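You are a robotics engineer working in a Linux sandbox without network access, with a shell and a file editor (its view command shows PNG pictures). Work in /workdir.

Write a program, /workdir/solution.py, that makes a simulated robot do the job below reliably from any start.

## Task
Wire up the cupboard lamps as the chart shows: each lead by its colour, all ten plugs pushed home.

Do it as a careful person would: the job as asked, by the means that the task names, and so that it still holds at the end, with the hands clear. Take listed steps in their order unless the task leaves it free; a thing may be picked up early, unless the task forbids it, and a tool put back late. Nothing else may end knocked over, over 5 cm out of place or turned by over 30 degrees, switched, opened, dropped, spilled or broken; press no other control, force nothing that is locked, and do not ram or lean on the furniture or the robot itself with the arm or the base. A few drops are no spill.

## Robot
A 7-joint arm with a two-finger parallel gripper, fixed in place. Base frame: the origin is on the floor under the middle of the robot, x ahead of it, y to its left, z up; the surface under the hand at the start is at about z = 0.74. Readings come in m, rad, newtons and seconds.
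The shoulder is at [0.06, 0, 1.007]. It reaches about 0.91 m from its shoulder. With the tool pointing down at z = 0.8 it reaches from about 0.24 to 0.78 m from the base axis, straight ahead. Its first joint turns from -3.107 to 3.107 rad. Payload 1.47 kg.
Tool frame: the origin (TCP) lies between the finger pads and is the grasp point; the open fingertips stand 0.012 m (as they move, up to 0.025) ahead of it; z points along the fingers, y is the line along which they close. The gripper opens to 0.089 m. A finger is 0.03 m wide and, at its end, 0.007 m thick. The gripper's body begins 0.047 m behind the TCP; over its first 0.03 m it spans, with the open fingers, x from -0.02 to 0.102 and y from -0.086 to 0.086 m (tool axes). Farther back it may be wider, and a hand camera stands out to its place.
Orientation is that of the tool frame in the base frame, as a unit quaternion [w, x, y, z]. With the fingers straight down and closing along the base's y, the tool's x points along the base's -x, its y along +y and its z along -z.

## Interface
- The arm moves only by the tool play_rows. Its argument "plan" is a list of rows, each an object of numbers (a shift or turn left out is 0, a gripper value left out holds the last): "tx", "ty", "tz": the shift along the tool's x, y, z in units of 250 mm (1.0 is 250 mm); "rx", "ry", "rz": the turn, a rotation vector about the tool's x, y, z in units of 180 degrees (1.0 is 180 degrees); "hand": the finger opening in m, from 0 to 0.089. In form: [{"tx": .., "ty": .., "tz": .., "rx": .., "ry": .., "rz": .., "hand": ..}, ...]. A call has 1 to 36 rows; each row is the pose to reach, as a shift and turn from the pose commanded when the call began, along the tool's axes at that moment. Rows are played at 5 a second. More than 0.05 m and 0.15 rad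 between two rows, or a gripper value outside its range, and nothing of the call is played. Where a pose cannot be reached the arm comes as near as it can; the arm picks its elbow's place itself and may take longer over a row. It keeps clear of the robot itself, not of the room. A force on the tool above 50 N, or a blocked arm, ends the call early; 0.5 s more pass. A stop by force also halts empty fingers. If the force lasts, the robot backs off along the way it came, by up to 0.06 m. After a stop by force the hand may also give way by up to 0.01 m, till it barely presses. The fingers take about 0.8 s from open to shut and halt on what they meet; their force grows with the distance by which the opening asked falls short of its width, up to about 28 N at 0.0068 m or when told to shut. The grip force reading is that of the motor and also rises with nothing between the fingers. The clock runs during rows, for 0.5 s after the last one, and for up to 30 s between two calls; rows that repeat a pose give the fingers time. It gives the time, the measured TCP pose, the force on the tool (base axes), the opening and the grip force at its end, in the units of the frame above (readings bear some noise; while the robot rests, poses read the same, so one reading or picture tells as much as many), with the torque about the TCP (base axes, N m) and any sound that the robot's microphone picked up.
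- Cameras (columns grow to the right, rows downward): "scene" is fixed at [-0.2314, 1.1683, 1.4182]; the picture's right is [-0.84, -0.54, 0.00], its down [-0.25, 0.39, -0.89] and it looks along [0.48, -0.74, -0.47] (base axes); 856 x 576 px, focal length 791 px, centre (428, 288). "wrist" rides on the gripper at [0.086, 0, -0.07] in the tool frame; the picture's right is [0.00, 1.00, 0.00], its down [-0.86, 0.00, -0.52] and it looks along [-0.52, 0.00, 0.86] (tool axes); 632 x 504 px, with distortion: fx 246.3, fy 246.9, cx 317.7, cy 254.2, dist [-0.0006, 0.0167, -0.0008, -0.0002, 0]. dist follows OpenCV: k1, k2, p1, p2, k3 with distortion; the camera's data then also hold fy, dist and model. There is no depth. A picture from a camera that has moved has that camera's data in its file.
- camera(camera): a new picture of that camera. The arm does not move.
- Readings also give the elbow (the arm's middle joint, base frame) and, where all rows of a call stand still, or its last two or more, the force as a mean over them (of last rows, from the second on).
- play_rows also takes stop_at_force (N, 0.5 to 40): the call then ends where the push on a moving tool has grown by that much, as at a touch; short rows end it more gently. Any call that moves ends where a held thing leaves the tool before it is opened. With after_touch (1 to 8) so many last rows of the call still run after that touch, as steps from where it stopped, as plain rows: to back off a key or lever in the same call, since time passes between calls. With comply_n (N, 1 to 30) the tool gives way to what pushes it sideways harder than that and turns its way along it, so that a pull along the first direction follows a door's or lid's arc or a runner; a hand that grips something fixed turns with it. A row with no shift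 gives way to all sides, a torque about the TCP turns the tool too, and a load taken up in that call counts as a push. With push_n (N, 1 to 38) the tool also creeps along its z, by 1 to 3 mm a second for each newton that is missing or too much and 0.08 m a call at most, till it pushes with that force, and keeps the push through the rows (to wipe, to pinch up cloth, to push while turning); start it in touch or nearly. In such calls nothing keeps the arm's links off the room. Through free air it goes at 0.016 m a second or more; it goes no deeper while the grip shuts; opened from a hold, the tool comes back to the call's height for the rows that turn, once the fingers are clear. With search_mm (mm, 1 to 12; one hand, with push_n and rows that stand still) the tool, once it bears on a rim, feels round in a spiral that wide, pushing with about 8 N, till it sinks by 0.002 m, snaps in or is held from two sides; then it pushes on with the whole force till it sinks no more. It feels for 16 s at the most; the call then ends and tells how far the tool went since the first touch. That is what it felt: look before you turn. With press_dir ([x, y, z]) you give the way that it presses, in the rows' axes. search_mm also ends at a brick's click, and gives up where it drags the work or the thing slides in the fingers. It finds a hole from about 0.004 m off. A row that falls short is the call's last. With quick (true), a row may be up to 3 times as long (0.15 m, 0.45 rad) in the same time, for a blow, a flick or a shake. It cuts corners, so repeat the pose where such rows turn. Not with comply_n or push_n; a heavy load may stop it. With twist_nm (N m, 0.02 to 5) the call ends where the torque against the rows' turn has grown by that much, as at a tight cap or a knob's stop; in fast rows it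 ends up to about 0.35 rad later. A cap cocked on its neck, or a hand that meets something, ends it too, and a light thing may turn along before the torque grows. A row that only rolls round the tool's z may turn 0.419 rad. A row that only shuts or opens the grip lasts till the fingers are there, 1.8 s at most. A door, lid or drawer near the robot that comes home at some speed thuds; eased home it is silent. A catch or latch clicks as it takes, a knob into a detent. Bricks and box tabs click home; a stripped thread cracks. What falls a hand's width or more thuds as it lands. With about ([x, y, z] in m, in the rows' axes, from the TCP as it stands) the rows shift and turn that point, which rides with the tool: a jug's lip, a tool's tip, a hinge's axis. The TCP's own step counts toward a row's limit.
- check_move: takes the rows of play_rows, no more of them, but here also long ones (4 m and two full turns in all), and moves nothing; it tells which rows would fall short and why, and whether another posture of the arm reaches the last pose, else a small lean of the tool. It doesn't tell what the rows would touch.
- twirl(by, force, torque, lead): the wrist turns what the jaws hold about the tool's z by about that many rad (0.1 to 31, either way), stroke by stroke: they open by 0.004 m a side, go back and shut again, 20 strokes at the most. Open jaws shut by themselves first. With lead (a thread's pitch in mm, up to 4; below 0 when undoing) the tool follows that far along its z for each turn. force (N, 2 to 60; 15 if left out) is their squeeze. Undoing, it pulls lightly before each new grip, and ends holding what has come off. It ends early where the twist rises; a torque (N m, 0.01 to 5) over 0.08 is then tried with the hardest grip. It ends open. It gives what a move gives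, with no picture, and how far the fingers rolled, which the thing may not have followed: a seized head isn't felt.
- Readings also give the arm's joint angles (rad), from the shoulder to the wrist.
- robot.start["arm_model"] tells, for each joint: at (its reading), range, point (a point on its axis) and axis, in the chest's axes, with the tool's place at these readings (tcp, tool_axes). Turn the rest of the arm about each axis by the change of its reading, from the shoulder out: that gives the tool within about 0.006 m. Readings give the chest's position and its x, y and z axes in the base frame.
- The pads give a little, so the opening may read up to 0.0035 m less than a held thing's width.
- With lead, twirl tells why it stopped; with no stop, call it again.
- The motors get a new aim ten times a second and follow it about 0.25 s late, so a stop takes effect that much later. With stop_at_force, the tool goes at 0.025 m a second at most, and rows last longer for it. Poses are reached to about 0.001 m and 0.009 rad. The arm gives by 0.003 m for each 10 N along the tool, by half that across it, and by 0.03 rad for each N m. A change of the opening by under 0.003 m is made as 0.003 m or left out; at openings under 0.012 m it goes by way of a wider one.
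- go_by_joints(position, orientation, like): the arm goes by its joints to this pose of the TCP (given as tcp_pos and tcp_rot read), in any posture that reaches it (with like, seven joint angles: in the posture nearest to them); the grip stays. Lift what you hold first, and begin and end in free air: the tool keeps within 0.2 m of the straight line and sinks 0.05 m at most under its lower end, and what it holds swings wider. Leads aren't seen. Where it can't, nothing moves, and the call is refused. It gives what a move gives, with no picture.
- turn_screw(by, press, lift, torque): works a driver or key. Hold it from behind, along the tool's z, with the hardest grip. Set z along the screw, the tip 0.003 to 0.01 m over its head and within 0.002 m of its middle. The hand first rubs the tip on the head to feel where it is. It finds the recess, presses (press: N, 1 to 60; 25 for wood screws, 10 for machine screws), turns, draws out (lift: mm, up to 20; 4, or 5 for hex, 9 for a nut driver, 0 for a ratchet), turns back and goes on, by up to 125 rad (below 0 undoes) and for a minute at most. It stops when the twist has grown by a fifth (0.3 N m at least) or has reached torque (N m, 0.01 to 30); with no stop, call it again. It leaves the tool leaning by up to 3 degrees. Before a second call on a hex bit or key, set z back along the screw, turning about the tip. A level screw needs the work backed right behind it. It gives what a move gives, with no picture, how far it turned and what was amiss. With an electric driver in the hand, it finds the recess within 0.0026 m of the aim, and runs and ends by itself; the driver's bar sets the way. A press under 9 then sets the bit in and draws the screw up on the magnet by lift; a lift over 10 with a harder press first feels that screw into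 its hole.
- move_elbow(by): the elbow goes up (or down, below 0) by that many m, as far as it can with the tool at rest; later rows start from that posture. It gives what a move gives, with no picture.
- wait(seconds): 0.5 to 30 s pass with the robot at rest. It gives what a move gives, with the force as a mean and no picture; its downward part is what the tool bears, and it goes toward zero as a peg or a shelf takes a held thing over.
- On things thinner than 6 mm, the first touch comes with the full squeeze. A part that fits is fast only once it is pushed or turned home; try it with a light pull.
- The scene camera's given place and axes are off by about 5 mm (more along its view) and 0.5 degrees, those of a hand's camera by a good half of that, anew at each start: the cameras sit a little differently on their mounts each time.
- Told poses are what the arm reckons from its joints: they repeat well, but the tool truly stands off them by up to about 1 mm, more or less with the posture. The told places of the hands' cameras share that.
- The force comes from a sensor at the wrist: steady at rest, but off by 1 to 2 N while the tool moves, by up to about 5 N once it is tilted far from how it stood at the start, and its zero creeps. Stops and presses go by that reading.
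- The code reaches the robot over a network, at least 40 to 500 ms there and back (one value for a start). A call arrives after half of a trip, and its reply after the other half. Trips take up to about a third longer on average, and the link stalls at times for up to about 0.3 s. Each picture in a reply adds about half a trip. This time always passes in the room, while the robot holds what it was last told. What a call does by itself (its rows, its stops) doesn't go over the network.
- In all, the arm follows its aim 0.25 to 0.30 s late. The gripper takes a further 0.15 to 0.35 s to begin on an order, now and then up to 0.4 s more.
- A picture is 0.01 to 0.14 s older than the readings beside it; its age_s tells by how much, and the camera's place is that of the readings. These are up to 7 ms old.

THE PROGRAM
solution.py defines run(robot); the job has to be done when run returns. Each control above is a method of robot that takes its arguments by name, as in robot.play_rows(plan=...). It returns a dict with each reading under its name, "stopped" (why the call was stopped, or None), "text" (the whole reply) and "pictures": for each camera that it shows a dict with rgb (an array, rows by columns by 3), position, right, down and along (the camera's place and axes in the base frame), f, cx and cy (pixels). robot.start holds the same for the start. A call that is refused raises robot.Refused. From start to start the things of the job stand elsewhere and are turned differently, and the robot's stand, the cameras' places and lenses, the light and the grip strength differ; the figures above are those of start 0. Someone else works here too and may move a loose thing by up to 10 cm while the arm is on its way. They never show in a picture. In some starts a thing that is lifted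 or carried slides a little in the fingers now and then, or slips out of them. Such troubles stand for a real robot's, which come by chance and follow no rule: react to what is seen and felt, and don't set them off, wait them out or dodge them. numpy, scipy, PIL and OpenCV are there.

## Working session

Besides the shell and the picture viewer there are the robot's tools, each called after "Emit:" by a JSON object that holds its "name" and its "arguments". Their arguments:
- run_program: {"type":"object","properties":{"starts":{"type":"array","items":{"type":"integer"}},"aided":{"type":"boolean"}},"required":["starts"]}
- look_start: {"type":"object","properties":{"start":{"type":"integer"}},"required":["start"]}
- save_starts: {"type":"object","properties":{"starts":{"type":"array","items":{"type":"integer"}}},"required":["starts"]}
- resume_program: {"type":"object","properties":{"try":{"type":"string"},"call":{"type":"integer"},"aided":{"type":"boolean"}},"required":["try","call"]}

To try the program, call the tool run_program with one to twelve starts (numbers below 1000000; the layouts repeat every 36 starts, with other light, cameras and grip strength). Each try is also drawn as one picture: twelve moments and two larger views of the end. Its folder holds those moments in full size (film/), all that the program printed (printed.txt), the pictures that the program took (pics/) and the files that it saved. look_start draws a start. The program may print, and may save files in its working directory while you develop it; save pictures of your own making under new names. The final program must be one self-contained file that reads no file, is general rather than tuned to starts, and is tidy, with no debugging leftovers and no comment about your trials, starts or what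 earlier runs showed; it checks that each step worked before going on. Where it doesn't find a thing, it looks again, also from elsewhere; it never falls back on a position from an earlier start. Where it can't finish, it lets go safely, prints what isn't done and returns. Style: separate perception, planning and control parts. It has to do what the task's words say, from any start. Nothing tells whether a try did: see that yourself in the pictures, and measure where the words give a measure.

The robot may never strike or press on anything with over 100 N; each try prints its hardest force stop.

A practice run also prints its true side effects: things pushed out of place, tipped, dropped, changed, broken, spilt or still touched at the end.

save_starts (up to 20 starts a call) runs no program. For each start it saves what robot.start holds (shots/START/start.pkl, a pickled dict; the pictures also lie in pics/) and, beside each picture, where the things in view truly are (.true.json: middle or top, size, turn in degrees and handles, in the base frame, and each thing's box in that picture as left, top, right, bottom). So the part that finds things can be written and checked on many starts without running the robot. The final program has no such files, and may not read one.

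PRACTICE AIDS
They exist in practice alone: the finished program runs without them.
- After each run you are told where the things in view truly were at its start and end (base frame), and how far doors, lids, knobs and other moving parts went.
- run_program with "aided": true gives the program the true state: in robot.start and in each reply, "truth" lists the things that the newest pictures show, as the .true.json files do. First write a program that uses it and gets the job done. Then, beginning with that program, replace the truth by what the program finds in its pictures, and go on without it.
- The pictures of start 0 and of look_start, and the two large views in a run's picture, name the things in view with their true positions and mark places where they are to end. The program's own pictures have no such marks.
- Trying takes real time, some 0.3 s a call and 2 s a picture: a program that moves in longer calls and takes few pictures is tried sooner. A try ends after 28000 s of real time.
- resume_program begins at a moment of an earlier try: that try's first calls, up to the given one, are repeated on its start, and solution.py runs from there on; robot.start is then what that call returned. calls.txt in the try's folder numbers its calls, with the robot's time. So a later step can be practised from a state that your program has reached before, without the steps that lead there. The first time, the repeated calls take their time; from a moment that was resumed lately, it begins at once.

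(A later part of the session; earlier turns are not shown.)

```bash
cd /workdir && cat src/80_hand.py src/90_job.py; cat dev/hook.py dev/traces.py dev/lg.py build.sh
```

```text
# ======================================================================================
# Control: handling plugs
# ======================================================================================

class Mating:
    """Pushes a held plug into a socket or pulls it out, in small steps that keep it free of side loads.

    The arm bends sideways under a push, which would jam the barrel in its hole.
    """

    MOST_PUSH = 40.0  # N
    GIVE = np.array([0.0006, 0.00025, 0.00025])  # m for each newton, along and across the socket
    STRIDE = np.array([0.0015, 0.001, 0.001])
    ENGAGED = 0.0025  # a barrel that is this deep has passed the socket's mouth

    def __init__(self, arm, seat, held):
        self.arm, self.seat, self.held = arm, seat, held
        self.rest, self.snaps = arm.force, arm.snaps

    def depth(self):
        """How far the barrel's tip is beyond the socket's face."""
        return self.seat.into(self.arm.pose.out(self.held.p))[0] + PLUG_TIP - PLUG_FRONT

    def load(self):
        """The force on the plug, in the socket's axes."""
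        return (self.arm.force - self.rest) @ self.seat.R

    def steer(self, push):
        """One step towards pushing with this force, straight and square."""
        arm = self.arm
        shift = np.clip(self.GIVE * (self.load() + [push, 0, 0]), -self.STRIDE, self.STRIDE)
        tilt = turn_between(arm.pose.R, self.seat.R @ self.held.R.T)
        tip = self.held.out([PLUG_TIP, 0, 0])
        arm.nudge(arm.aim.offset(tip, 0.6 * tilt).offset(-tip).shifted(self.seat.R @ shift))
        if not arm.holding():
            raise Setback("the plug slipped out of the fingers at its socket")

    def enter(self):
        """Press lightly, so that the socket's mouth leads the barrel in; tells whether it did."""
        stalls = 0
        for _ in range(14):
            before = self.depth()
            self.steer(7.0)
            stalls = stalls + 1 if self.depth() < before + 0.0002 else 0
            if self.depth() > self.ENGAGED or stalls == 4:
                break
        return self.depth() > self.ENGAGED

    def push_home(self):
        """Push ever harder till the plug snaps in, then on to its stop; tells whether it snapped."""
        for _ in range(32):
            if self.arm.snaps > self.snaps:
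                firm = min(max(6.0 - self.load()[0], 18.0), self.MOST_PUSH + 2)
                for _ in range(4):
                    self.steer(firm)
                return True
            push, depth = -self.load()[0], self.depth()
            if push > self.MOST_PUSH or depth > 0.0135 or (push > 18 and depth < self.ENGAGED):
                break
            self.steer(self.MOST_PUSH + 3)
        return False

    def pull(self, most):
        """Pull with up to this force; tells whether the plug came out."""
        self.relax()
        for _ in range(36):
            self.steer(-most - 2)
            if self.depth() < -0.001:
                return True
            if self.load()[0] > most:
                break
        return False

    def relax(self):
        """Take the load off the plug."""
        if np.linalg.norm(self.load()) > 2.5:
            self.arm.move(self.arm.pose, speed=0.02, free=False)
        for _ in range(4):
            if np.linalg.norm(self.load()) > 2.5:
                self.steer(0.0)
        self.arm.aim = self.arm.pose


class Hand:
    """Takes, carries, inserts and lets go of one plug at a time."""

    SNAG = 12.0  # N; more than this on the way means that the cord is caught
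    SWAY = 0.016  # how far a tug on a pinched cord takes the chart from its place
    MOST_STROKES = 20  # to and fro

    def __init__(self, eyes):
        self.eyes, self.arm, self.bench = eyes, eyes.arm, eyes.bench
        self.held = None  # the held plug's frame in the tool frame
        self.trail = []  # the tool poses that it has come through since it was gripped

    def approach(self, plug, others, sockets):
        """Look at a lying plug from close by and from just above; returns its grasp."""
        arm, eyes = self.arm, self.eyes
        yaw = heading(plug.frame.R[:, 0])
        view = eyes.look(plug.frame.p + UP * 0.17, plug.frame.p, [yaw, yaw + 0.3, yaw - 0.3])
        views, taken = [view] if view else [], np.zeros((0, 3))
        for hovering in (False, True):
            if views:
                plug = self._recognise(views, plug)
                taken = TableMap(views[:1], plug.frame, (-0.04, 0.03), (-0.03, 0.03), -0.004).taken()
            grasp = plan_grasp(arm.kinematics, self.bench, plug.frame, taken, others, sockets)
            if grasp is None:
                raise Setback(f"there is no room to take the {plug.colour} plug")
            if hovering:
                return grasp
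            if not eyes.travel(grasp.hover()):
                raise Setback(f"the {plug.colour} plug is out of reach")
            views.append(eyes.snap())

    @staticmethod
    def _recognise(views, plug):
        found = identify_plug(views, plug.colour, plug.frame)
        latest = agreement(views[-1:], found.colour, found.frame)
        if found.colour != plug.colour or found.match < 0.55 or latest < 0.45:
            raise Setback(f"the {plug.colour} plug is not where it was")
        return found

    def grip(self, grasp):
        """Come down round a plug from its hovering pose and close the fingers."""
        arm = self.arm
        arm.move(grasp.hover(), grasp.tool.offset((0, 0, -0.025)), speed=0.08)
        arm.move(grasp.tool, speed=0.015, stop_at_force=5, free=False)
        if np.linalg.norm(arm.pose.p - grasp.tool.p) > 0.004:
            raise Setback("the fingers met something above the plug")
        along, _, down = arm.pose.into(grasp.tool.out(grasp.held.p))
        self.held, self.trail = Frame(np.array([along, 0.0, down]), grasp.held.R), [arm.aim]
        arm.grip(0.0)
        if not arm.holding():
            raise Setback("the fingers did not close on the plug")

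    def grip_in_socket(self, grasp, seat):
        """Grip a plug that is in its socket, without straining it; returns its mating."""
        mating = Mating(self.arm, seat, grasp.held)
        self.grip(grasp)
        mating.relax()
        return mating

    def carry(self, *poses, careful=False):
        """Move the held plug through tool poses; a careful move stops if the cord catches."""
        for pose in poses:
            options = {"stop_at_force": self.SNAG} if careful else {"gently": True}
            arrived = self.arm.move(pose, speed=0.1, turn_rate=0.5, **options)
            if not self.arm.holding():
                raise Setback("the plug slipped out of the fingers")
            if not arrived:
                raise Setback("the lead could not be moved on")
            self.trail.append(pose)

    def lift(self):
        self.carry(self.arm.aim.offset((0, 0, -HOVER)), careful=True)

    def grip_cord(self, grasp):
        """Come down astride a cord till a finger is on the table, and close the fingers."""
        arm = self.arm
        if not self.eyes.travel(grasp.hover()):
            raise Setback("the pinched cord is out of reach")
        arm.move(grasp.tool.offset((0, 0, -0.02)), speed=0.08)
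        arm.move(grasp.tool, speed=0.015, stop_at_force=3, free=False)
        if np.linalg.norm(arm.pose.p - grasp.tool.p) > 0.005:
            raise Setback("the fingers met something above the cord")
        arm.move(grasp.tool, hand=0.0, free=False)
        arm.grip(0.0)
        self.held = grasp.held
        arm.move(grasp.tool.offset((0, 0, -0.015)), speed=0.025)
        if not arm.holding_cord():
            raise Setback("the fingers did not close on the cord")

    def draw_cord(self, pose):
        if not self.arm.move(pose, speed=0.025, stop_at_force=self.SNAG):
            raise Setback("the pinched cord could not be moved")

    def rock(self, rocking):
        """Tug a pinched cord both ways till the chart stays behind; tells whether it came along at all."""
        self.eyes.travel(self.arm.kinematics.tool)
        at_rest = self.eyes.watch_chart()
        self.grip_cord(rocking.grasp)
        shift = drift = self.bench.chart_at_first.into(self.bench.chart.p)[0]
        slack_steps = Counter()
        for tug in rocking.tugs * self.MOST_STROKES:
            goal = max(self.SWAY, tug.way * shift + self.SWAY / 2)
            for step in range(slack_steps[tug.way], len(tug.poses)):
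                self.draw_cord(tug.poses[step])
                seen = chart_shift(at_rest, self.eyes.watch_chart())
                if seen is None or abs(drift + seen) > 3 * self.SWAY:
                    raise Setback("the chart is hidden or is being dragged away")
                shift = drift + seen
                if tug.way * shift > goal:
                    slack_steps[tug.way] = max(step - 2, 0)
                    break
            else:
                break
        self.draw_cord(tug.rest)
        self.let_go()
        return bool(slack_steps)

    def insert(self, seat):
        """Bring the plug into its socket; tells whether it is "home", "stuck" on the way in, or still "out"."""
        mouth = before_seat(seat, self.held, 0.0125, 0.0)
        self.carry(before_seat(seat, self.held, height=0.0), careful=True)
        self.arm.move(mouth, speed=0.01, stop_at_force=6)
        mating = Mating(self.arm, seat, self.held)
        for searching in (False, True):
            if searching:
                self.arm.move(mouth, speed=0.01, stop_at_force=6)
                self.arm.feel_for_hole(seat.R[:, 0])
            if (searching or mating.enter()) and mating.push_home():
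                mating.relax()
                return "home"
            if not mating.pull(6.0):
                mating.relax()
                return "stuck"
        self.back_off(seat)
        return "out"

    def back_off(self, seat):
        self.arm.move(before_seat(seat, self.held, STANDOFF + 0.006, 0.0), speed=0.025, stop_at_force=self.SNAG)

    def let_go(self):
        """Open the fingers and draw them back."""
        self.arm.grip(OPENING)
        self.arm.move(self.arm.aim.offset((0, 0, -HOVER)), speed=0.08)
        self.held, self.trail = None, []

    def put_down(self, tool):
        """Lower the held plug to this tool pose, or till it bears on something, and let go."""
        self.arm.move(raised(tool, self.arm.aim.p[2]), speed=0.1, stop_at_force=self.SNAG)
        self.arm.move(tool.shifted(UP * 0.0005), speed=0.025, stop_at_force=4, free=False)
        self.let_go()

    def free_itself(self):
        """After a setback: take a held plug back the way it came, and leave the hand open and clear."""
        if self.held is not None and self.arm.holding():
            for pose in self.trail[:0:-1]:
                if not self.arm.move(pose, speed=0.1, turn_rate=0.5, stop_at_force=self.SNAG):
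                    break
            self.put_down(self.trail[0])
        elif self.held is not None or self.arm.aim.p[2] < TABLE_Z + 0.07:
            self.let_go()


# ======================================================================================
# Control: the job
# ======================================================================================

class Job:
    """Looks over the bench, does the next thing that is needed, and so on till all is wired."""

    MOST_STEPS, MOST_KNOCKS = 32, 3
    PATIENCE = 4  # setbacks with one lead before the others get their turn
    PROUD = 0.003  # a plug that stands out farther than this is surely not home

    def __init__(self, robot):
        self.arm = Arm(robot)
        self.eyes = Eyes(self.arm)
        self.hand = Hand(self.eyes)
        self.bench, self.kinematics = self.eyes.bench, self.arm.kinematics
        self.wiring = {}
        self.home = set()  # the sockets whose plugs have been pushed home
        self.front = None  # the latest map of the table in front of the rail
        self.at_work = []  # the leads that the present step is about
        self.setbacks = Counter()  # for each lead
        self.in_a_row = 0  # setbacks since the last step that worked
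        self.misses = []  # the plugs, as they lay, that could not be taken to a socket
        self.unpinched = set()  # the leads that pass under the chart's foot but do not drag it

    def run(self):
        try:
            self.eyes.survey()
            self.wiring = self.eyes.read_chart()
            self.work()
        except Setback as setback:
            print(f"Stopping: {setback}.")
        self.eyes.withdraw()
        undone = [socket for socket in SOCKETS if socket not in self.home]
        print(f"Not done: no plug is home in {', '.join(undone)}." if undone else "All ten plugs are home.")

    def work(self):
        for _ in range(self.MOST_STEPS):
            try:
                if not self.step():
                    return
                self.in_a_row = 0
            except Setback as setback:
                print(f"Setback with {', '.join(self.at_work)}: {setback}.")
                self.setbacks.update(self.at_work)
                self.in_a_row += 1
                self.hand.free_itself()
            if self.arm.knocks >= self.MOST_KNOCKS:
                raise Setback("the arm keeps meeting something that it does not see")

    def leads_to_do(self):
        """The leads that are not done yet; one that keeps giving trouble waits for the others."""
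        rounds = {colour: self.setbacks[colour] // self.PATIENCE
                  for colour in COLOURS if not self.home.issuperset(self.wiring[colour])}
        return [colour for colour in rounds if rounds[colour] == min(rounds.values())]

    def step(self):
        """Look, and do the next thing; tells whether there was anything to do."""
        shift = (0.0, 0.06, -0.06)[self.in_a_row % 3]
        self.at_work = self.leads_to_do()
        self.front = self.eyes.map_front(shift)
        gaps = self.check_sockets()
        self.at_work = self.leads_to_do()
        if not self.at_work:
            return False
        plugged = self.bench.plugged
        begun = sorted((socket for socket in plugged if plugged[socket] in self.at_work), key=self.home.__contains__)
        if begun and begun[0] not in self.home:
            self.at_work = [plugged[begun[0]]]
            mend = self.unplug if self.in_a_row % 4 == 3 else self.press_home
            mend(begun[0], gaps[begun[0]])
            return True
        loose = Counter(COLOURS * 2) - Counter(plugged.values())
        plugs = find_plugs(self.front, loose)
        chooser, plug = self.choose(plugs, self.front, most_misses=2)
        if plug is None and len(begun) < len(self.at_work):
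            back = self.eyes.map_back(shift)
            behind = find_plugs(back, loose - Counter(plug.colour for plug in plugs))
            plugs += behind
            if self.free_pinched_cord(back, plugs, {plug.colour for plug in behind}):
                return True
            chooser, plug = self.choose(plugs, back, most_misses=np.inf)
        if plug is not None:
            self.plug_in(chooser, plug)
        elif begun and self.in_a_row:
            self.at_work = [plugged[begun[0]]]
            self.unplug(begun[0], gaps[begun[0]])
        else:
            raise Setback("no plug that can be taken is in sight")
        return True

    def check_sockets(self):
        """See that the plugs are still in their sockets; returns how far each stands out."""
        gaps = {socket: socket_gap(self.front.views, self.bench, socket) for socket in self.bench.plugged}
        for socket, gap in gaps.items():
            if gap is None or gap > self.PROUD or socket not in self.home:
                gap = gaps[socket] = self.eyes.inspect_socket(socket)
            if gap is None:
                del self.bench.plugged[socket]
            if gap is None or gap > self.PROUD:
                self.home.discard(socket)
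        return gaps

    def times_missed(self, plug):
        return sum(miss.colour == plug.colour and np.linalg.norm(miss.frame.p - plug.frame.p) < 0.02 for miss in self.misses)

    def choose(self, plugs, table_map, most_misses):
        """The plug to take next (or None) with the chooser that picked it."""
        candidates = [plug for plug in plugs if plug.colour in self.at_work and self.times_missed(plug) <= most_misses]
        chooser = Chooser(self.kinematics, self.bench, self.wiring, self.front, plugs)
        return chooser, chooser.choose(candidates, table_map.taken(), self.times_missed)

    def free_pinched_cord(self, table_map, plugs, colours):
        """If the chart pinches a cord of one of these colours, work that cord loose; tells whether there was one."""
        for colour in sorted(colours.intersection(self.at_work) - self.unpinched):
            pinch = find_pinch(table_map.views, self.bench.chart, colour, plugs)
            if pinch is not None:
                self.at_work = [colour]
                rocking = plan_rocking(self.kinematics, self.bench, pinch)
                if rocking is None:
                    raise Setback("the pinched cord is out of reach")
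                if not self.hand.rock(rocking):
                    self.unpinched.add(colour)
                return True
        return False

    def plug_in(self, chooser, plug):
        """Take a loose plug to its socket and insert it; one that won't go in is put down, to be taken afresh."""
        hand = self.hand
        self.at_work = [plug.colour]
        self.misses.append(plug)
        hand.grip(hand.approach(plug, chooser.plugs, chooser.free_sockets(plug.colour)))
        hand.lift()
        route = chooser.route(plug, self.arm.aim, hand.held)
        if route is None:
            raise Setback("there is no way to the socket with this grip")
        hand.carry(*route.wary, careful=True)
        hand.carry(*route.free)
        self.misses.pop()
        self.bench.plugged[route.socket] = plug.colour
        outcome = hand.insert(route.seat)
        if outcome == "out":
            self.park(route.socket)
            raise Setback(f"the plug did not find the hole of {route.socket}")
        hand.let_go()
        if outcome == "stuck":
            raise Setback(f"the plug did not go all the way into {route.socket}")
        self.home.add(route.socket)

    def park(self, socket):
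        """Lay the held plug down near the socket that it has come out of."""
        taken = self.front.taken(but=self.bench.plugged.pop(socket))
        self.hand.put_down(plan_parking(self.kinematics, self.bench, socket, self.hand.held, taken))

    def regrip(self, socket, gap):
        """Grip the plug that is in a socket."""
        plan = plan_regrip(self.kinematics, self.bench, socket, gap)
        if plan is None or not self.eyes.travel(plan[0].hover()):
            raise Setback(f"the plug in {socket} is out of reach")
        return self.hand.grip_in_socket(*plan)

    def press_home(self, socket, gap):
        """Push home a plug that is part way in."""
        mating = self.regrip(socket, gap)
        snapped = mating.push_home()
        firm = -mating.load()[0] > 25
        mating.relax()
        self.hand.let_go()
        if not snapped:
            gap = self.eyes.inspect_socket(socket)
            if not firm or gap is None or gap > 0.002:
                raise Setback(f"the plug in {socket} did not go home")
        self.home.add(socket)

    def unplug(self, socket, gap):
        """Take a plug out again, so that its lead can be laid afresh."""
        mating = self.regrip(socket, gap)
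        self.home.discard(socket)
        self.misses = [miss for miss in self.misses if miss.colour != self.bench.plugged[socket]]
        came_out = mating.pull(Mating.MOST_PUSH)
        mating.relax()
        if not came_out:
            self.hand.let_go()
            raise Setback(f"the plug in {socket} did not come out")
        self.hand.back_off(mating.seat)
        self.park(socket)


def run(robot):
    Job(robot).run()

# ---- dev hook ----
import pickle as _pk, time as _tm, traceback as _tb
_LOG = open('log.txt', 'w'); _VIEWS = []; _STATE = {}
def dlog(*a):
    print(*[np.round(x, 4).tolist() if isinstance(x, np.ndarray) else (round(float(x), 4) if isinstance(x, (float, np.floating)) else x) for x in a], file=_LOG, flush=True)
class _Spy:
    def __init__(s, r): s._r = r; s.start = r.start; s.Refused = r.Refused; s.n = 0; s.truth = None
    def __getattr__(s, name):
        f = getattr(s._r, name)
        def g(**k):
            s.n += 1
            try: o = f(**k)
            except Exception as e:
                dlog('#%d' % s.n, name, 'REFUSED', e); raise
            if name == 'camera': s.truth = o.get('truth')
            else:
                ex = [l[:150] for l in o['text'].split('\n') if not l.startswith(('clock','tcp_','chest','elbow','joints allow','width','finger_f','ft_f','moment','joint ang','mean force'))]
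                dlog('  #%d' % s.n, name[:4], len(k.get('plan', [])), {a: b for a, b in k.items() if a in ('stop_at_force',)} or '', 't', o.get('clock'), o.get('tcp_pos'), 'ypr', np.round(np.degrees((Rotation.from_quat(np.roll(o['tcp_rot'], -1)) * Rotation.from_matrix(FINGERS_DOWN)).as_euler('ZYX')), 1), 'F', o.get('ft_force'), 'w', o.get('width'), 'q', np.round(o.get('joint angles', []), 1), ex or '')
            return o
        return g
_snap = Eyes.snap
def _snap2(self):
    v = _snap(self); v.index = len(_VIEWS); pic = dict(v.picture); pic['rgb'] = cv2.imencode('.png', pic['rgb'])[1]
    _VIEWS.append(dict(picture=pic, tool=(v.tool.p, v.tool.R), opening=v.opening, truth=self.arm.robot.truth, call=self.arm.robot.n)); _STATE['eyes'] = self
    dlog('  #%d view %d' % (self.arm.robot.n, v.index))
    return v
Eyes.snap = _snap2
def _save():
    e = _STATE.get('eyes')
    if e is None: return
    b = e.bench; fr = lambda f: None if f is None else (f.p, f.R)
    _pk.dump(dict(views=_VIEWS, mount=e.mount, rail=fr(b.rail), chart=fr(b.chart), top=b.top, extra={k: v for k, v in _STATE.items() if k != 'eyes'}), open('data.pkl', 'wb'))
_run = run
def run(robot):
    t = _tm.time(); c = _tm.process_time()
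    try: _run(_Spy(robot))
    except Exception:
        dlog(_tb.format_exc()); print(_tb.format_exc()[-600:])
    finally:
        dlog('real', _tm.time() - t, 'cpu', _tm.process_time() - c, 'rss', __import__('resource').getrusage(0).ru_maxrss // 1024); _save()
def _fmt(x):
    if isinstance(x, Frame): return 'F(%s ypr%s)' % (np.round(x.p, 4).tolist(), np.degrees(Rotation.from_matrix(x.R).as_euler('ZYX')).round(0).tolist())
    if isinstance(x, Plug): return '%s %s m%.2f' % (x.colour, _fmt(x.frame), x.match)
    if isinstance(x, Landing): return 'L(%s %s c%.2f)' % (x.socket, _fmt(x.frame), x.cost)
    if isinstance(x, Route): return 'R(%s %s %s)' % (x.socket, _fmt(x.wary), _fmt(x.free))
    if isinstance(x, Grasp): return 'G(%s c%.1f)' % (_fmt(x.tool), x.cost)
    if isinstance(x, (list, tuple)): return '[' + ', '.join(_fmt(y) for y in x[:12]) + ']'
    if isinstance(x, np.ndarray): return str(np.round(x, 4).tolist()) if x.size < 8 else 'arr'
    if isinstance(x, (float, np.floating)): return '%.4f' % x
    if isinstance(x, (str, int, bool, np.bool_, dict, type(None))): return str(x)
    return '_'
def _trace(owner, name, args=None):
    f = globals()[name] if owner is None else getattr(owner, name)
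    static = owner is not None and isinstance(owner.__dict__[name], staticmethod)
    def g(*a, **k):
        shown = ' '.join(_fmt(a[i]) for i in (args or ()) if i < len(a))
        try: r = f(*a, **k)
        except Setback as e:
            dlog('!', name, shown, 'SETBACK', e); raise
        dlog('>', name, shown, '->', _fmt(r)); return r
    if owner is None: globals()[name] = g
    else: setattr(owner, name, staticmethod(g) if static else g)
exec(TRACES) if 'TRACES' in globals() else None

TRACES = '''
for o, n, a in [(Eyes,'read_chart',()), (None,'find_plugs',()), (Hand,'_recognise',()), (Hand,'approach',(1,)), (None,'plan_lay',(2,)), (None,'plan_landings',(2,)), (Mating,'enter',()), (Mating,'push_home',()), (Mating,'pull',(1,)), (Arm,'feel_for_hole',()), (Hand,'insert',(1,)), (Job,'step',()), (Hand,'put_down',(1,)), (Job,'check_sockets',()), (Eyes,'inspect_socket',(1,)), (Job,'press_home',(1,2)), (Job,'unplug',(1,2))]:
    _trace(o, n, a)
_steer = Mating.steer
def _steer2(self, push):
    _steer(self, push); f = self.seat.inverse() @ self.arm.pose @ self.held
    dlog('~', round(push), np.round(1000 * f.out([PLUG_TIP, 0, 0]) - [14, 0, 0], 1), np.round(self.load(), 1), 'S' * (self.arm.snaps - self.snaps))
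Mating.steer = _steer2
_lift = Hand.lift
def _lift2(self):
    _lift(self); v = self.eyes.snap(); _STATE.setdefault('held', {})[v.index] = (self.held.p, self.held.R)
Hand.lift = _lift2
_insert = Hand.insert
def _insert2(self, seat):
    v = self.eyes.snap(); _STATE.setdefault('held', {})[v.index] = (self.held.p, self.held.R)
    return _insert(self, seat)
Hand.insert = _insert2
'''
#!/usr/bin/env python3
"""lg.py RUN [from to]: compact log view; without range a digest.  RUN may be a prefix like 014"""
import sys,re,glob,os
def short(l):
    l=re.sub(r"'stops so far[^']*',? ?",'',l); l=l.replace('the force on the tool changed by as much as was asked','force').replace("; the commanded pose now lies on the row's line, as far along as the tool got",' (line)').replace("{'stop_at_force': ",'{').replace(', ',',').replace('.0,',',').replace('.0]',']')
    l=re.sub(r'(?<![0-9])0\.','.',l)
    return l[:260]
runs=sorted(glob.glob(f'/workdir/runs/{sys.argv[1]}')) or sorted(glob.glob(f'/workdir/runs/{sys.argv[1]}_*'),key=lambda r:int(r.split('start')[-1]))
for run in runs:
  L=open(run+'/log.txt').read().split('\n')
  if len(sys.argv)>2:
    a,b=int(sys.argv[2]),int(sys.argv[3]); n=0
    for i,l in enumerate(L):
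        m=re.match(r'  #(\d+)',l)
        if m: n=int(m.group(1))
        if a<=n<=b and 'find_plugs' not in l and not (i+1<len(L) and L[i+1].startswith('~')): print(short(l))
  else:
    n=0; out=os.path.basename(run)+':'; snapped=False; t=0
    for l in L:
        m=re.match(r'  #(\d+)',l)
        if m: n=int(m.group(1))
        m=re.search(r' t ([0-9.]+) ',l)
        if m: t=m.group(1)
        if l.startswith('> approach'): out+=f" |{n} {l.split()[2][:3]}"; snapped=False
        elif l.startswith('~') and l.rstrip().endswith('S') and not snapped:
            v=re.findall(r'\[([^\]]*)\]',l); out+=' %.0fN'%-float(v[1].split(',')[0]); snapped=True
        elif l.startswith('> enter') and 'False' in l: out+=' miss'
        elif l.startswith('> feel'): out+=' feel'
        elif l.startswith('> push_home') and 'False' in l: out+=' nosnap'
        elif l.startswith('> inspect_socket'): out+=' insp('+l[17:].replace(' -> ',' ')+')'
        elif l.startswith(('> press_home','> unplug')): out+=' '+l[2:].split(' ->')[0]; snapped=False
        elif l.startswith('! step'): out+=f" !{n}"+l.split('SETBACK')[-1][:60]+'\n   '
        elif l.startswith(('Trace','  File','*')) : out+='\n'+l
        elif l.startswith('real'): out+=f' t={t} real={float(l.split()[1]):.0f} '+' '.join(l.split()[2:]).replace(' ','=',1)
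        if 'stopped' in l and 'passed its limit' in l: out+=f' HARD#{n}'
        if 'out of reach,' in l: out+=f' OOR#{n}'
        if 'heard' in l and 'snap' not in l: out+=' (%s#%d)'%(re.search(r"heard: ([^']*)",l).group(1),n)
    print(out[:2500])
#!/bin/bash
# usage: ./build.sh [extra dev files...]
cd /workdir && cat src/*.py "$@" > solution.py && python3 -c "import ast;ast.parse(open('solution.py').read())" && wc -l solution.py
```

Emit:
{"name": "run_program", "arguments": {"starts": [218,227,230,231,232,233]}}

```text
start 218: the program ran to its end; ended at 785 s after 515 calls; force stops 0; side effects: none; picture: runs/034_start218/film.png
truly, at the start (base frame, m): black lead middle [0.303, 0.445, 0.743]; black plug middle [0.318, 0.546, 0.746], turned -98.0 degrees; black plug middle [0.287, 0.345, 0.746], turned -97.0 degrees; grey lead middle [0.387, 0.53, 0.743]; grey plug middle [0.426, 0.624, 0.746], turned -113.0 degrees; grey plug middle [0.348, 0.436, 0.746], turned -115.0 degrees; red lead middle [0.406, 0.085, 0.743]; red plug middle [0.37, 0.191, 0.746], turned -77.0 degrees; red plug middle [0.442, -0.021, 0.746], turned -73.0 degrees; yellow lead middle [0.342, 0.063, 0.743]; yellow plug middle [0.298, 0.245, 0.746], turned -161.0 degrees; yellow plug middle [0.386, -0.118, 0.746], turned -146.0 degrees; blue lead middle [0.648, 0.296, 0.742]; blue plug middle [0.606, 0.564, 0.746], turned -159.0 degrees; blue plug middle [0.69, 0.027, 0.746], turned -133.0 degrees
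truly, at the end (base frame, m): black lead middle [0.411, 0.499, 0.769]; black plug middle [0.465, 0.541, 0.776], turned 155.0 degrees; black plug middle [0.465, 0.456, 0.776], turned -11.0 degrees; grey lead middle [0.411, 0.364, 0.768]; grey plug middle [0.466, 0.406, 0.776], turned 84.0 degrees; grey plug middle [0.466, 0.321, 0.776], turned -117.0 degrees; red lead middle [0.408, 0.154, 0.767]; red plug middle [0.466, 0.206, 0.776], turned 121.0 degrees; red plug middle [0.466, 0.101, 0.776], turned 143.0 degrees; yellow lead middle [0.39, 0.125, 0.758]; yellow plug middle [0.466, 0.001, 0.775], turned 90.0 degrees; yellow plug middle [0.466, 0.241, 0.776], turned 91.0 degrees; blue lead middle [0.361, 0.09, 0.754]; blue plug middle [0.466, -0.099, 0.776], turned 90.0 degrees; blue plug middle [0.465, 0.276, 0.775], turned 165.0 degrees; basket divider middle [0.585, 0.934, 0.809], turned -90.0 degrees
All ten plugs are home.

start 227: the program ran to its end; ended at 793 s after 527 calls; force stops 0; side effects: none; picture: runs/034_start227/film.png
truly, at the start (base frame, m): black lead middle [0.454, 0.521, 0.745]; black plug middle [0.404, 0.61, 0.746], turned -53.0 degrees; black plug middle [0.504, 0.432, 0.746], turned -67.0 degrees; grey lead middle [0.457, 0.537, 0.743]; grey plug middle [0.483, 0.635, 0.746], turned -101.0 degrees; grey plug middle [0.427, 0.44, 0.746], turned -102.0 degrees; red lead middle [0.459, 0.103, 0.745]; red plug middle [0.519, 0.197, 0.746], turned -127.0 degrees; red plug middle [0.406, 0.005, 0.746], turned -107.0 degrees; yellow lead middle [0.473, 0.115, 0.743]; yellow plug middle [0.449, 0.298, 0.746], turned -97.0 degrees; yellow plug middle [0.496, -0.068, 0.746], turned -103.0 degrees; blue lead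 middle [0.744, 0.155, 0.742]; blue plug middle [0.756, 0.426, 0.746], turned -170.0 degrees; blue plug middle [0.732, -0.116, 0.746], turned -144.0 degrees
truly, at the end (base frame, m): black lead middle [0.511, 0.499, 0.768]; black plug middle [0.566, 0.456, 0.776], turned 48.0 degrees; black plug middle [0.566, 0.541, 0.776], turned -90.0 degrees; grey lead middle [0.511, 0.364, 0.768]; grey plug middle [0.566, 0.406, 0.776], turned -88.0 degrees; grey plug middle [0.566, 0.321, 0.776], turned 130.0 degrees; red lead middle [0.508, 0.154, 0.767]; red plug middle [0.566, 0.206, 0.776], turned -85.0 degrees; red plug middle [0.566, 0.101, 0.776], turned -177.0 degrees; yellow lead middle [0.49, 0.125, 0.758]; yellow plug middle [0.566, 0.001, 0.776], turned 90.0 degrees; yellow plug middle [0.566, 0.241, 0.776], turned 112.0 degrees; blue lead middle [0.461, 0.09, 0.755]; blue plug middle [0.566, -0.099, 0.776], turned 90.0 degrees; blue plug middle [0.566, 0.276, 0.776], turned 166.0 degrees
All ten plugs are home.

start 230: the program ran to its end; ended at 864 s after 512 calls; force stops 0; side effects: none; picture: runs/034_start230/film.png
truly, at the start (base frame, m): black lead middle [0.515, 0.342, 0.743]; black plug middle [0.521, 0.444, 0.746], turned -93.0 degrees; black plug middle [0.509, 0.241, 0.746], turned -92.0 degrees; grey lead middle [0.41, 0.438, 0.743]; grey plug middle [0.426, 0.539, 0.746], turned -100.0 degrees; grey plug middle [0.393, 0.338, 0.746], turned -102.0 degrees; red lead middle [0.444, 0.11, 0.743]; red plug middle [0.404, 0.214, 0.746], turned -72.0 degrees; red plug middle [0.483, 0.006, 0.746], turned -62.0 degrees; yellow lead middle [0.443, 0.002, 0.744]; yellow plug middle [0.469, 0.187, 0.747], turned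 -117.0 degrees; yellow plug middle [0.417, -0.183, 0.746], turned -114.0 degrees; blue lead middle [0.719, 0.081, 0.742]; blue plug middle [0.712, 0.352, 0.746], turned -166.0 degrees; blue plug middle [0.727, -0.191, 0.746], turned -140.0 degrees
truly, at the end (base frame, m): black lead middle [0.511, 0.398, 0.769]; black plug middle [0.565, 0.356, 0.776], turned 174.0 degrees; black plug middle [0.566, 0.441, 0.776], turned -47.0 degrees; grey lead middle [0.511, 0.264, 0.768]; grey plug middle [0.566, 0.306, 0.776], turned 148.0 degrees; grey plug middle [0.566, 0.221, 0.776], turned -129.0 degrees; red lead middle [0.508, 0.054, 0.767]; red plug middle [0.566, 0.106, 0.776], turned -180.0 degrees; red plug middle [0.566, 0.001, 0.776], turned -169.0 degrees; yellow lead middle [0.49, 0.025, 0.758]; yellow plug middle [0.566, 0.141, 0.776], turned -82.0 degrees; yellow plug middle [0.566, -0.099, 0.776], turned -90.0 degrees; blue lead middle [0.461, -0.009, 0.755]; blue plug middle [0.566, -0.199, 0.776], turned 90.0 degrees; blue plug middle [0.566, 0.176, 0.776], turned 118.0 degrees
All ten plugs are home.

start 231: the program ran to its end; ended at 800 s after 517 calls; force stops 0; side effects: none; picture: runs/034_start231/film.png
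truly, at the start (base frame, m): black lead middle [0.348, 0.331, 0.743]; black plug middle [0.398, 0.42, 0.746], turned -119.0 degrees; black plug middle [0.298, 0.243, 0.746], turned -118.0 degrees; grey lead middle [0.335, 0.418, 0.743]; grey plug middle [0.368, 0.514, 0.746], turned -109.0 degrees; grey plug middle [0.302, 0.321, 0.746], turned -111.0 degrees; red lead middle [0.352, 0.022, 0.743]; red plug middle [0.298, 0.119, 0.746], turned -66.0 degrees; red plug middle [0.407, -0.076, 0.746], turned -62.0 degrees; yellow lead middle [0.439, -0.092, 0.743]; yellow plug middle [0.423, 0.094, 0.746], turned -177.0 degrees; yellow plug middle [0.455, -0.279, 0.746], turned -163.0 degrees; blue lead middle [0.651, 0.169, 0.742]; blue plug middle [0.676, 0.439, 0.746], turned -173.0 degrees; blue plug middle [0.626, -0.102, 0.746], turned -147.0 degrees
truly, at the end (base frame, m): black lead middle [0.411, 0.398, 0.769]; black plug middle [0.466, 0.441, 0.776], turned -71.0 degrees; black plug middle [0.465, 0.356, 0.777], turned -18.0 degrees; grey lead middle [0.411, 0.264, 0.768]; grey plug middle [0.466, 0.221, 0.776], turned 85.0 degrees; grey plug middle [0.466, 0.306, 0.776], turned 83.0 degrees; red lead middle [0.409, 0.054, 0.767]; red plug middle [0.466, 0.001, 0.776], turned 129.0 degrees; red plug middle [0.466, 0.106, 0.776], turned 91.0 degrees; yellow lead middle [0.39, 0.024, 0.759]; yellow plug middle [0.466, -0.099, 0.776], turned 90.0 degrees; yellow plug middle [0.466, 0.141, 0.776], turned 90.0 degrees; blue lead middle [0.361, -0.008, 0.755]; blue plug middle [0.466, -0.199, 0.776], turned 90.0 degrees; blue plug middle [0.466, 0.176, 0.776], turned 164.0 degrees; basket divider middle [0.585, 0.834, 0.809], turned -90.0 degrees
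All ten plugs are home.

start 232: the program ran to its end; ended at 824 s after 514 calls; force stops 0; side effects: none; picture: runs/034_start232/film.png
truly, at the start (base frame, m): black lead middle [0.474, 0.475, 0.743]; black plug middle [0.477, 0.577, 0.746], turned 88.0 degrees; black plug middle [0.472, 0.373, 0.746], turned 91.0 degrees; grey lead middle [0.468, 0.556, 0.746]; grey plug middle [0.439, 0.654, 0.746], turned -74.0 degrees; grey plug middle [0.512, 0.465, 0.747], turned -59.0 degrees; red lead middle [0.35, 0.276, 0.743]; red plug middle [0.329, 0.386, 0.746], turned -85.0 degrees; red plug middle [0.37, 0.166, 0.746], turned -81.0 degrees; yellow lead middle [0.421, 0.189, 0.743]; yellow plug middle [0.416, 0.376, 0.746], turned -173.0 degrees; yellow plug middle [0.426, 0.003, 0.746], turned -159.0 degrees; blue lead middle [0.693, 0.285, 0.742]; blue plug middle [0.655, 0.554, 0.746], turned -160.0 degrees; blue plug middle [0.732, 0.016, 0.746], turned -133.0 degrees
truly, at the end (base frame, m): black lead middle [0.461, 0.549, 0.769]; black plug middle [0.516, 0.591, 0.776], turned 90.0 degrees; black plug middle [0.516, 0.506, 0.776], turned 155.0 degrees; grey lead middle [0.461, 0.414, 0.768]; grey plug middle [0.516, 0.371, 0.776], turned 115.0 degrees; grey plug middle [0.516, 0.456, 0.776], turned -90.0 degrees; red lead middle [0.458, 0.204, 0.767]; red plug middle [0.516, 0.256, 0.776], turned -127.0 degrees; red plug middle [0.516, 0.151, 0.776], turned -103.0 degrees; yellow lead middle [0.44, 0.175, 0.758]; yellow plug middle [0.516, 0.051, 0.776], turned 90.0 degrees; yellow plug middle [0.516, 0.291, 0.776], turned 90.0 degrees; blue lead middle [0.411, 0.14, 0.754]; blue plug middle [0.516, -0.049, 0.776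], turned 90.0 degrees; blue plug middle [0.516, 0.326, 0.776], turned 144.0 degrees; wiring chart middle [0.841, 0.407, 0.873], turned -91.0 degrees
All ten plugs are home.

start 233: the program ran to its end; ended at 921 s after 542 calls; force stops 0; side effects: none; picture: runs/034_start233/film.png
truly, at the start (base frame, m): black lead middle [0.522, 0.562, 0.743]; black plug middle [0.545, 0.661, 0.746], turned -102.0 degrees; black plug middle [0.498, 0.463, 0.747], turned -102.0 degrees; grey lead middle [0.514, 0.481, 0.743]; grey plug middle [0.481, 0.577, 0.746], turned -71.0 degrees; grey plug middle [0.546, 0.384, 0.746], turned -74.0 degrees; red lead middle [0.512, 0.163, 0.743]; red plug middle [0.481, 0.27, 0.746], turned -79.0 degrees; red plug middle [0.544, 0.055, 0.746], turned -75.0 degrees; yellow lead middle [0.434, 0.137, 0.743]; yellow plug middle [0.406, 0.322, 0.746], turned -166.0 degrees; yellow plug middle [0.461, -0.048, 0.746], turned -151.0 degrees; blue lead middle [0.764, 0.275, 0.742]; blue plug middle [0.726, 0.545, 0.746], turned -160.0 degrees; blue plug middle [0.801, 0.006, 0.746], turned -134.0 degrees
truly, at the end (base frame, m): black lead middle [0.51, 0.499, 0.77]; black plug middle [0.566, 0.541, 0.776], turned 91.0 degrees; black plug middle [0.565, 0.456, 0.775], turned -175.0 degrees; grey lead middle [0.511, 0.364, 0.766]; grey plug middle [0.566, 0.321, 0.776], turned -20.0 degrees; grey plug middle [0.565, 0.406, 0.775], turned 174.0 degrees; red lead middle [0.508, 0.154, 0.766]; red plug middle [0.565, 0.206, 0.775], turned 3.0 degrees; red plug middle [0.566, 0.101, 0.776], turned 7.0 degrees; yellow lead middle [0.49, 0.121, 0.756]; yellow plug middle [0.566, 0.241, 0.776], turned -90.0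 degrees; yellow plug middle [0.566, 0.001, 0.776], turned 173.0 degrees; blue lead middle [0.461, 0.09, 0.754]; blue plug middle [0.566, -0.099, 0.775], turned 90.0 degrees; blue plug middle [0.566, 0.276, 0.776], turned 105.0 degrees
All ten plugs are home.
```

```bash
cd /workdir && ls runs | tail -8 && python3 dev/lg.py 034 && grep -c leant runs/034_*/log.txt
```

```text
033_start77
033_start96
034_start218
034_start227
034_start230
034_start231
034_start232
034_start233
034_start218: |44 bla 11N |91 bla 8N |132 gre 13N |180 gre 19N |227 red 14N |279 red 9N |321 yel 15N |370 yel 9N |425 blu 9N |472 blu 17N t=785.3 real=923 cpu=44.525 rss 470
034_start227: |42 red 8N |87 red 10N |130 bla 13N |178 bla 8N |220 gre 16N |270 gre 14N |315 yel 11N |364 yel 16N |423 blu miss feel 16N |485 blu 17N t=793.1 real=951 cpu=45.2559 rss 473
034_start230: |46 bla 10N |92 bla 16N |139 gre 16N |188 gre 8N |229 red 9N |275 red 8N |316 yel 13N |366 yel 10N |423 blu 18N |475 blu 10N t=863.8 real=975 cpu=44.4091 rss 470
034_start231: |46 bla 14N |95 bla 16N |141 gre 13N |189 gre 8N |230 red 12N |276 red 9N |318 yel 17N |369 yel 14N |429 blu 9N |477 blu 15N t=799.5 real=936 cpu=43.5412 rss 473
034_start232: |44 bla 12N |93 bla 16N |142 gre 8N |187 gre 11N |230 red 12N |277 red 10N |319 yel 8N |365 yel 11N |422 blu 12N |473 blu 16N t=823.9 real=948 cpu=44.3109 rss 474
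034_start233: |41 gre 15N |90 gre 10N |132 bla 10N |182 bla 16N |227 red 16N |275 red 11N |318 yel 18N |367 yel 18N |431 blu miss feel 16N |493 blu miss feel 14N t=920.4 real=1057 cpu=44.3935 rss 470
runs/034_start218/log.txt:0
runs/034_start227/log.txt:0
runs/034_start230/log.txt:0
runs/034_start231/log.txt:0
runs/034_start232/log.txt:0
runs/034_start233/log.txt:0
```

Emit:
{"name": "run_program", "arguments": {"starts": [234,235,236,237,238,239]}}

```text
start 234: the program ran to its end; ended at 798 s after 514 calls; force stops 0; side effects: none; picture: runs/035_start234/film.png
truly, at the start (base frame, m): black lead middle [0.531, 0.512, 0.743]; black plug middle [0.524, 0.613, 0.746], turned -85.0 degrees; black plug middle [0.537, 0.41, 0.746], turned -85.0 degrees; grey lead middle [0.377, 0.426, 0.743]; grey plug middle [0.378, 0.528, 0.746], turned -91.0 degrees; grey plug middle [0.376, 0.325, 0.746], turned -93.0 degrees; red lead middle [0.514, 0.108, 0.743]; red plug middle [0.545, 0.216, 0.746], turned -112.0 degrees; red plug middle [0.483, 0.001, 0.746], turned -107.0 degrees; yellow lead middle [0.433, 0.124, 0.743]; yellow plug middle [0.472, 0.306, 0.746], turned 174.0 degrees; yellow plug middle [0.394, -0.059, 0.746], turned -172.0 degrees; blue lead middle [0.736, 0.236, 0.742]; blue plug middle [0.714, 0.507, 0.746], turned -163.0 degrees; blue plug middle [0.759, -0.035, 0.746], turned -137.0 degrees
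truly, at the end (base frame, m): black lead middle [0.511, 0.449, 0.768]; black plug middle [0.566, 0.406, 0.776], turned -3.0 degrees; black plug middle [0.566, 0.491, 0.776], turned 89.0 degrees; grey lead middle [0.51, 0.314, 0.769]; grey plug middle [0.565, 0.271, 0.775], turned 1.0 degrees; grey plug middle [0.565, 0.356, 0.777], turned -1.0 degrees; red lead middle [0.508, 0.104, 0.767]; red plug middle [0.566, 0.051, 0.776], turned 156.0 degrees; red plug middle [0.566, 0.156, 0.776], turned 79.0 degrees; yellow lead middle [0.489, 0.071, 0.756]; yellow plug middle [0.566, 0.191, 0.776], turned -90.0 degrees; yellow plug middle [0.566, -0.049, 0.776], turned -159.0 degrees; blue lead middle [0.461, 0.039, 0.754]; blue plug middle [0.566, -0.149, 0.776], turned 90.0 degrees; blue plug middle [0.565, 0.226, 0.775], turned 172.0 degrees
All ten plugs are home.

start 235: the program ran to its end; ended at 813 s after 519 calls; force stops 0; side effects: none; picture: runs/035_start235/film.png
truly, at the start (base frame, m): black lead middle [0.363, 0.337, 0.743]; black plug middle [0.357, 0.438, 0.746], turned -86.0 degrees; black plug middle [0.369, 0.235, 0.746], turned -85.0 degrees; grey lead middle [0.274, 0.361, 0.743]; grey plug middle [0.234, 0.454, 0.746], turned -67.0 degrees; grey plug middle [0.313, 0.267, 0.746], turned -70.0 degrees; red lead middle [0.365, 0.044, 0.743]; red plug middle [0.363, 0.155, 0.746], turned -94.0 degrees; red plug middle [0.367, -0.068, 0.746], turned -90.0 degrees; yellow lead middle [0.249, 0.071, 0.743]; yellow plug middle [0.264, 0.257, 0.746], turned -179.0 degrees; yellow plug middle [0.233, -0.116, 0.746], turned -165.0 degrees; blue lead middle [0.592, 0.19, 0.742]; blue plug middle [0.635, 0.459, 0.746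], turned -177.0 degrees; blue plug middle [0.549, -0.078, 0.746], turned -151.0 degrees
truly, at the end (base frame, m): black lead middle [0.361, 0.399, 0.768]; black plug middle [0.416, 0.441, 0.776], turned -74.0 degrees; black plug middle [0.416, 0.356, 0.776], turned 89.0 degrees; grey lead middle [0.361, 0.264, 0.768]; grey plug middle [0.416, 0.306, 0.776], turned -123.0 degrees; grey plug middle [0.416, 0.221, 0.776], turned -113.0 degrees; red lead middle [0.359, 0.054, 0.766]; red plug middle [0.416, 0.001, 0.776], turned 82.0 degrees; red plug middle [0.416, 0.106, 0.776], turned 97.0 degrees; yellow lead middle [0.34, 0.025, 0.758]; yellow plug middle [0.416, 0.141, 0.776], turned -49.0 degrees; yellow plug middle [0.416, -0.099, 0.776], turned -90.0 degrees; blue lead middle [0.312, -0.009, 0.755]; blue plug middle [0.416, 0.176, 0.776], turned 30.0 degrees; blue plug middle [0.416, -0.199, 0.776], turned -90.0 degrees; basket divider middle [0.535, 0.834, 0.809], turned -90.0 degrees
All ten plugs are home.

start 236: the program ran to its end; ended at 735 s after 506 calls; force stops 0; side effects: none; picture: runs/035_start236/film.png
truly, at the start (base frame, m): black lead middle [0.348, 0.422, 0.743]; black plug middle [0.328, 0.522, 0.746], turned -78.0 degrees; black plug middle [0.368, 0.322, 0.746], turned -77.0 degrees; grey lead middle [0.286, 0.47, 0.743]; grey plug middle [0.261, 0.569, 0.746], turned -76.0 degrees; grey plug middle [0.31, 0.371, 0.746], turned -79.0 degrees; red lead middle [0.334, 0.136, 0.743]; red plug middle [0.344, 0.247, 0.746], turned -106.0 degrees; red plug middle [0.326, 0.025, 0.746], turned -64.0 degrees; yellow lead middle [0.303, 0.067, 0.743]; yellow plug middle [0.291, 0.253, 0.746], turned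 95.0 degrees; yellow plug middle [0.323, -0.119, 0.746], turned 123.0 degrees; blue lead middle [0.575, 0.176, 0.742]; blue plug middle [0.566, 0.447, 0.746], turned -166.0 degrees; blue plug middle [0.584, -0.096, 0.746], turned -140.0 degrees
truly, at the end (base frame, m): black lead middle [0.361, 0.499, 0.768]; black plug middle [0.415, 0.541, 0.776], turned -2.0 degrees; black plug middle [0.415, 0.456, 0.776], turned -15.0 degrees; grey lead middle [0.361, 0.364, 0.768]; grey plug middle [0.416, 0.406, 0.776], turned -74.0 degrees; grey plug middle [0.415, 0.321, 0.775], turned 178.0 degrees; red lead middle [0.358, 0.154, 0.767]; red plug middle [0.416, 0.206, 0.776], turned -120.0 degrees; red plug middle [0.416, 0.101, 0.776], turned -27.0 degrees; yellow lead middle [0.34, 0.125, 0.758]; yellow plug middle [0.416, 0.001, 0.776], turned 90.0 degrees; yellow plug middle [0.416, 0.241, 0.776], turned 107.0 degrees; blue lead middle [0.311, 0.09, 0.754]; blue plug middle [0.416, -0.099, 0.776], turned 90.0 degrees; blue plug middle [0.416, 0.276, 0.776], turned 138.0 degrees
All ten plugs are home.

start 237: the program ran to its end; ended at 732 s after 512 calls; force stops 0; side effects: none; picture: runs/035_start237/film.png
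truly, at the start (base frame, m): black lead middle [0.438, 0.47, 0.743]; black plug middle [0.442, 0.572, 0.746], turned -91.0 degrees; black plug middle [0.433, 0.369, 0.746], turned -91.0 degrees; grey lead middle [0.5, 0.514, 0.743]; grey plug middle [0.494, 0.615, 0.746], turned -87.0 degrees; grey plug middle [0.505, 0.412, 0.746], turned -90.0 degrees; red lead middle [0.384, 0.143, 0.743]; red plug middle [0.345, 0.248, 0.746], turned 166.0 degrees; red plug middle [0.415, 0.036, 0.746], turned 89.0 degrees; yellow lead middle [0.426, -0.02, 0.743]; yellow plug middle [0.483, 0.158, 0.746], turned 148.0 degrees; yellow plug middle [0.365, -0.197, 0.746], turned 156.0 degrees; blue lead middle [0.692, 0.244, 0.742]; blue plug middle [0.701, 0.516, 0.746], turned -170.0 degrees; blue plug middle [0.682, -0.027, 0.746], turned -143.0 degrees; wiring chart middle [0.828, 0.078, 0.873], turned -85.0 degrees
truly, at the end (base frame, m): black lead middle [0.461, 0.448, 0.768]; black plug middle [0.516, 0.406, 0.776], turned 89.0 degrees; black plug middle [0.516, 0.491, 0.776], turned 20.0 degrees; grey lead middle [0.461, 0.314, 0.768]; grey plug middle [0.516, 0.271, 0.776], turned 22.0 degrees; grey plug middle [0.516, 0.356, 0.776], turned -94.0 degrees; red lead middle [0.458, 0.103, 0.767]; red plug middle [0.516, 0.156, 0.776], turned -88.0 degrees; red plug middle [0.516, 0.051, 0.776], turned 166.0 degrees; yellow lead middle [0.44, 0.075, 0.759]; yellow plug middle [0.516, -0.049, 0.776], turned 90.0 degrees; yellow plug middle [0.516, 0.191, 0.776], turned 90.0 degrees; blue lead middle [0.411, 0.041, 0.754]; blue plug middle [0.516, -0.149, 0.776], turned 90.0 degrees; blue plug middle [0.516, 0.226, 0.776], turned 117.0 degrees
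All ten plugs are home.

start 238: the program ran to its end; ended at 832 s after 522 calls; force stops 0; side effects: none; picture: runs/035_start238/film.png
truly, at the start (base frame, m): black lead middle [0.487, 0.399, 0.743]; black plug middle [0.491, 0.501, 0.746], turned -91.0 degrees; black plug middle [0.482, 0.297, 0.746], turned -91.0 degrees; grey lead middle [0.456, 0.506, 0.743]; grey plug middle [0.478, 0.606, 0.746], turned -103.0 degrees; grey plug middle [0.434, 0.407, 0.746], turned -105.0 degrees; red lead middle [0.512, 0.096, 0.744]; red plug middle [0.542, 0.204, 0.746], turned -145.0 degrees; red plug middle [0.482, -0.011, 0.747], turned -106.0 degrees; yellow lead middle [0.48, 0.065, 0.743]; yellow plug middle [0.42, 0.242, 0.746], turned -157.0 degrees; yellow plug middle [0.539, -0.112, 0.746], turned -160.0 degrees; blue lead middle [0.766, 0.174, 0.742]; blue plug middle [0.752, 0.446, 0.746], turned -165.0 degrees; blue plug middle [0.781, -0.097, 0.746], turned -138.0 degrees
truly, at the end (base frame, m): black lead middle [0.511, 0.449, 0.77]; black plug middle [0.565, 0.491, 0.777], turned -178.0 degrees; black plug middle [0.565, 0.406, 0.776], turned -4.0 degrees; grey lead middle [0.511, 0.314, 0.768]; grey plug middle [0.566, 0.356, 0.776], turned -57.0 degrees; grey plug middle [0.566, 0.271, 0.776], turned -156.0 degrees; red lead middle [0.508, 0.104, 0.765]; red plug middle [0.566, 0.051, 0.776], turned 4.0 degrees; red plug middle [0.565, 0.156, 0.775], turned -176.0 degrees; yellow lead middle [0.489, 0.075, 0.756]; yellow plug middle [0.565, 0.191, 0.775], turned -5.0 degrees; yellow plug middle [0.566, -0.049, 0.775], turned -90.0 degrees; blue lead middle [0.461, 0.042, 0.755]; blue plug middle [0.566, -0.149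, 0.776], turned 90.0 degrees; blue plug middle [0.566, 0.226, 0.776], turned 64.0 degrees
All ten plugs are home.

start 239: the program ran to its end; ended at 1536 s after 800 calls; force stops 0; side effects: none; picture: runs/035_start239/film.png
truly, at the start (base frame, m): black lead middle [0.431, 0.527, 0.743]; black plug middle [0.432, 0.629, 0.746], turned -89.0 degrees; black plug middle [0.43, 0.425, 0.746], turned -89.0 degrees; grey lead middle [0.475, 0.596, 0.743]; grey plug middle [0.459, 0.696, 0.746], turned -81.0 degrees; grey plug middle [0.492, 0.495, 0.746], turned -83.0 degrees; red lead middle [0.444, 0.147, 0.743]; red plug middle [0.443, 0.259, 0.746], turned -95.0 degrees; red plug middle [0.445, 0.035, 0.746], turned -91.0 degrees; yellow lead middle [0.367, 0.168, 0.743]; yellow plug middle [0.393, 0.353, 0.746], turned 178.0 degrees; yellow plug middle [0.342, -0.017, 0.746], turned -168.0 degrees; blue lead middle [0.656, 0.339, 0.742]
truly, at the end (base frame, m): black lead middle [0.464, 0.548, 0.762]; black plug middle [0.515, 0.591, 0.776], turned 93.0 degrees; black plug middle [0.515, 0.507, 0.776], turned 134.0 degrees; grey lead middle [0.46, 0.414, 0.771]; grey plug middle [0.515, 0.456, 0.776], turned 94.0 degrees; grey plug middle [0.516, 0.371, 0.776], turned -69.0 degrees; red lead middle [0.458, 0.204, 0.765]; red plug middle [0.516, 0.151, 0.775], turned 3.0 degrees; red plug middle [0.515, 0.256, 0.775], turned -180.0 degrees; yellow lead middle [0.44, 0.175, 0.757]; yellow plug middle [0.516, 0.291, 0.776], turned -49.0 degrees; yellow plug middle [0.516, 0.051, 0.776], turned -90.0 degrees; blue lead middle [0.411, 0.141, 0.755]; blue plug middle [0.516, -0.049, 0.776], turned 90.0 degrees; blue plug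 middle [0.516, 0.326, 0.776], turned 125.0 degrees
Setback with black: the lead could not be moved on.
Setback with black: the lead could not be moved on.
Setback with black: the lead could not be moved on.
Setback with black: the lead could not be moved on.
Setback with black: the lead could not be moved on.
Setback with black: the lead could not be moved on.
All ten plugs are home.
```

```bash
cd /workdir && python3 dev/lg.py 035 && grep -c leant runs/035_*/log.txt
```

```text
035_start234: |44 bla 11N |93 bla 17N |142 red 9N |188 red 8N |230 gre 17N |279 gre 12N |322 yel 9N |367 yel 12N |427 blu 8N |475 blu 12N t=798.1 real=977 cpu=41.8056 rss 471
035_start235: |46 bla 12N |95 bla 10N |137 gre 16N |187 gre 10N |229 red 11N |279 red 18N |327 yel 15N |377 yel 9N |433 blu 14N |482 blu 6N t=812.9 real=990 cpu=42.847 rss 463
035_start236: |41 bla 9N |87 bla 10N |131 gre 9N |176 gre 11N |219 red 15N |269 red 7N |310 yel 8N |358 yel 16N |418 blu 7N |464 blu 15N t=734.5 real=933 cpu=40.2642 rss 472
035_start237: |46 gre 10N |92 gre 9N |134 bla 8N |178 bla 8N |220 red 13N |268 red 13N |313 yel 9N |359 yel 8N |415 blu 19N |471 blu 14N t=732.4 real=937 cpu=40.3875 rss 470
035_start238: |43 red 8N |91 red 10N |135 bla 18N |186 bla 12N |229 gre 16N |279 gre 17N |329 yel 18N |380 yel 10N |436 blu 10N |484 blu 11N t=831.8 real=1019 cpu=40.4232 rss 469
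035_start239: |43 red 14N |91 red 10N |134 bla 10N insp(dimmer IN None) |185 bla !192 the lead could not be moved on
    |212 yel 17N |264 yel 10N |307 gre 12N |356 gre 10N |400 bla !407 the lead could not be moved on
    |427 bla !434 the lead could not be moved on
    |467 blu 12N |516 blu miss feel 18N |588 bla !595 the lead could not be moved on
    |629 bla !636 the lead could not be moved on
    |669 bla !676 the lead could not be moved on
    (pop#677) |695 bla miss feel 8N |748 bla 18N t=1536.2 real=1763 cpu=90.3718 rss 490
runs/035_start234/log.txt:0
runs/035_start235/log.txt:0
runs/035_start236/log.txt:0
runs/035_start237/log.txt:0
runs/035_start238/log.txt:0
runs/035_start239/log.txt:0
```

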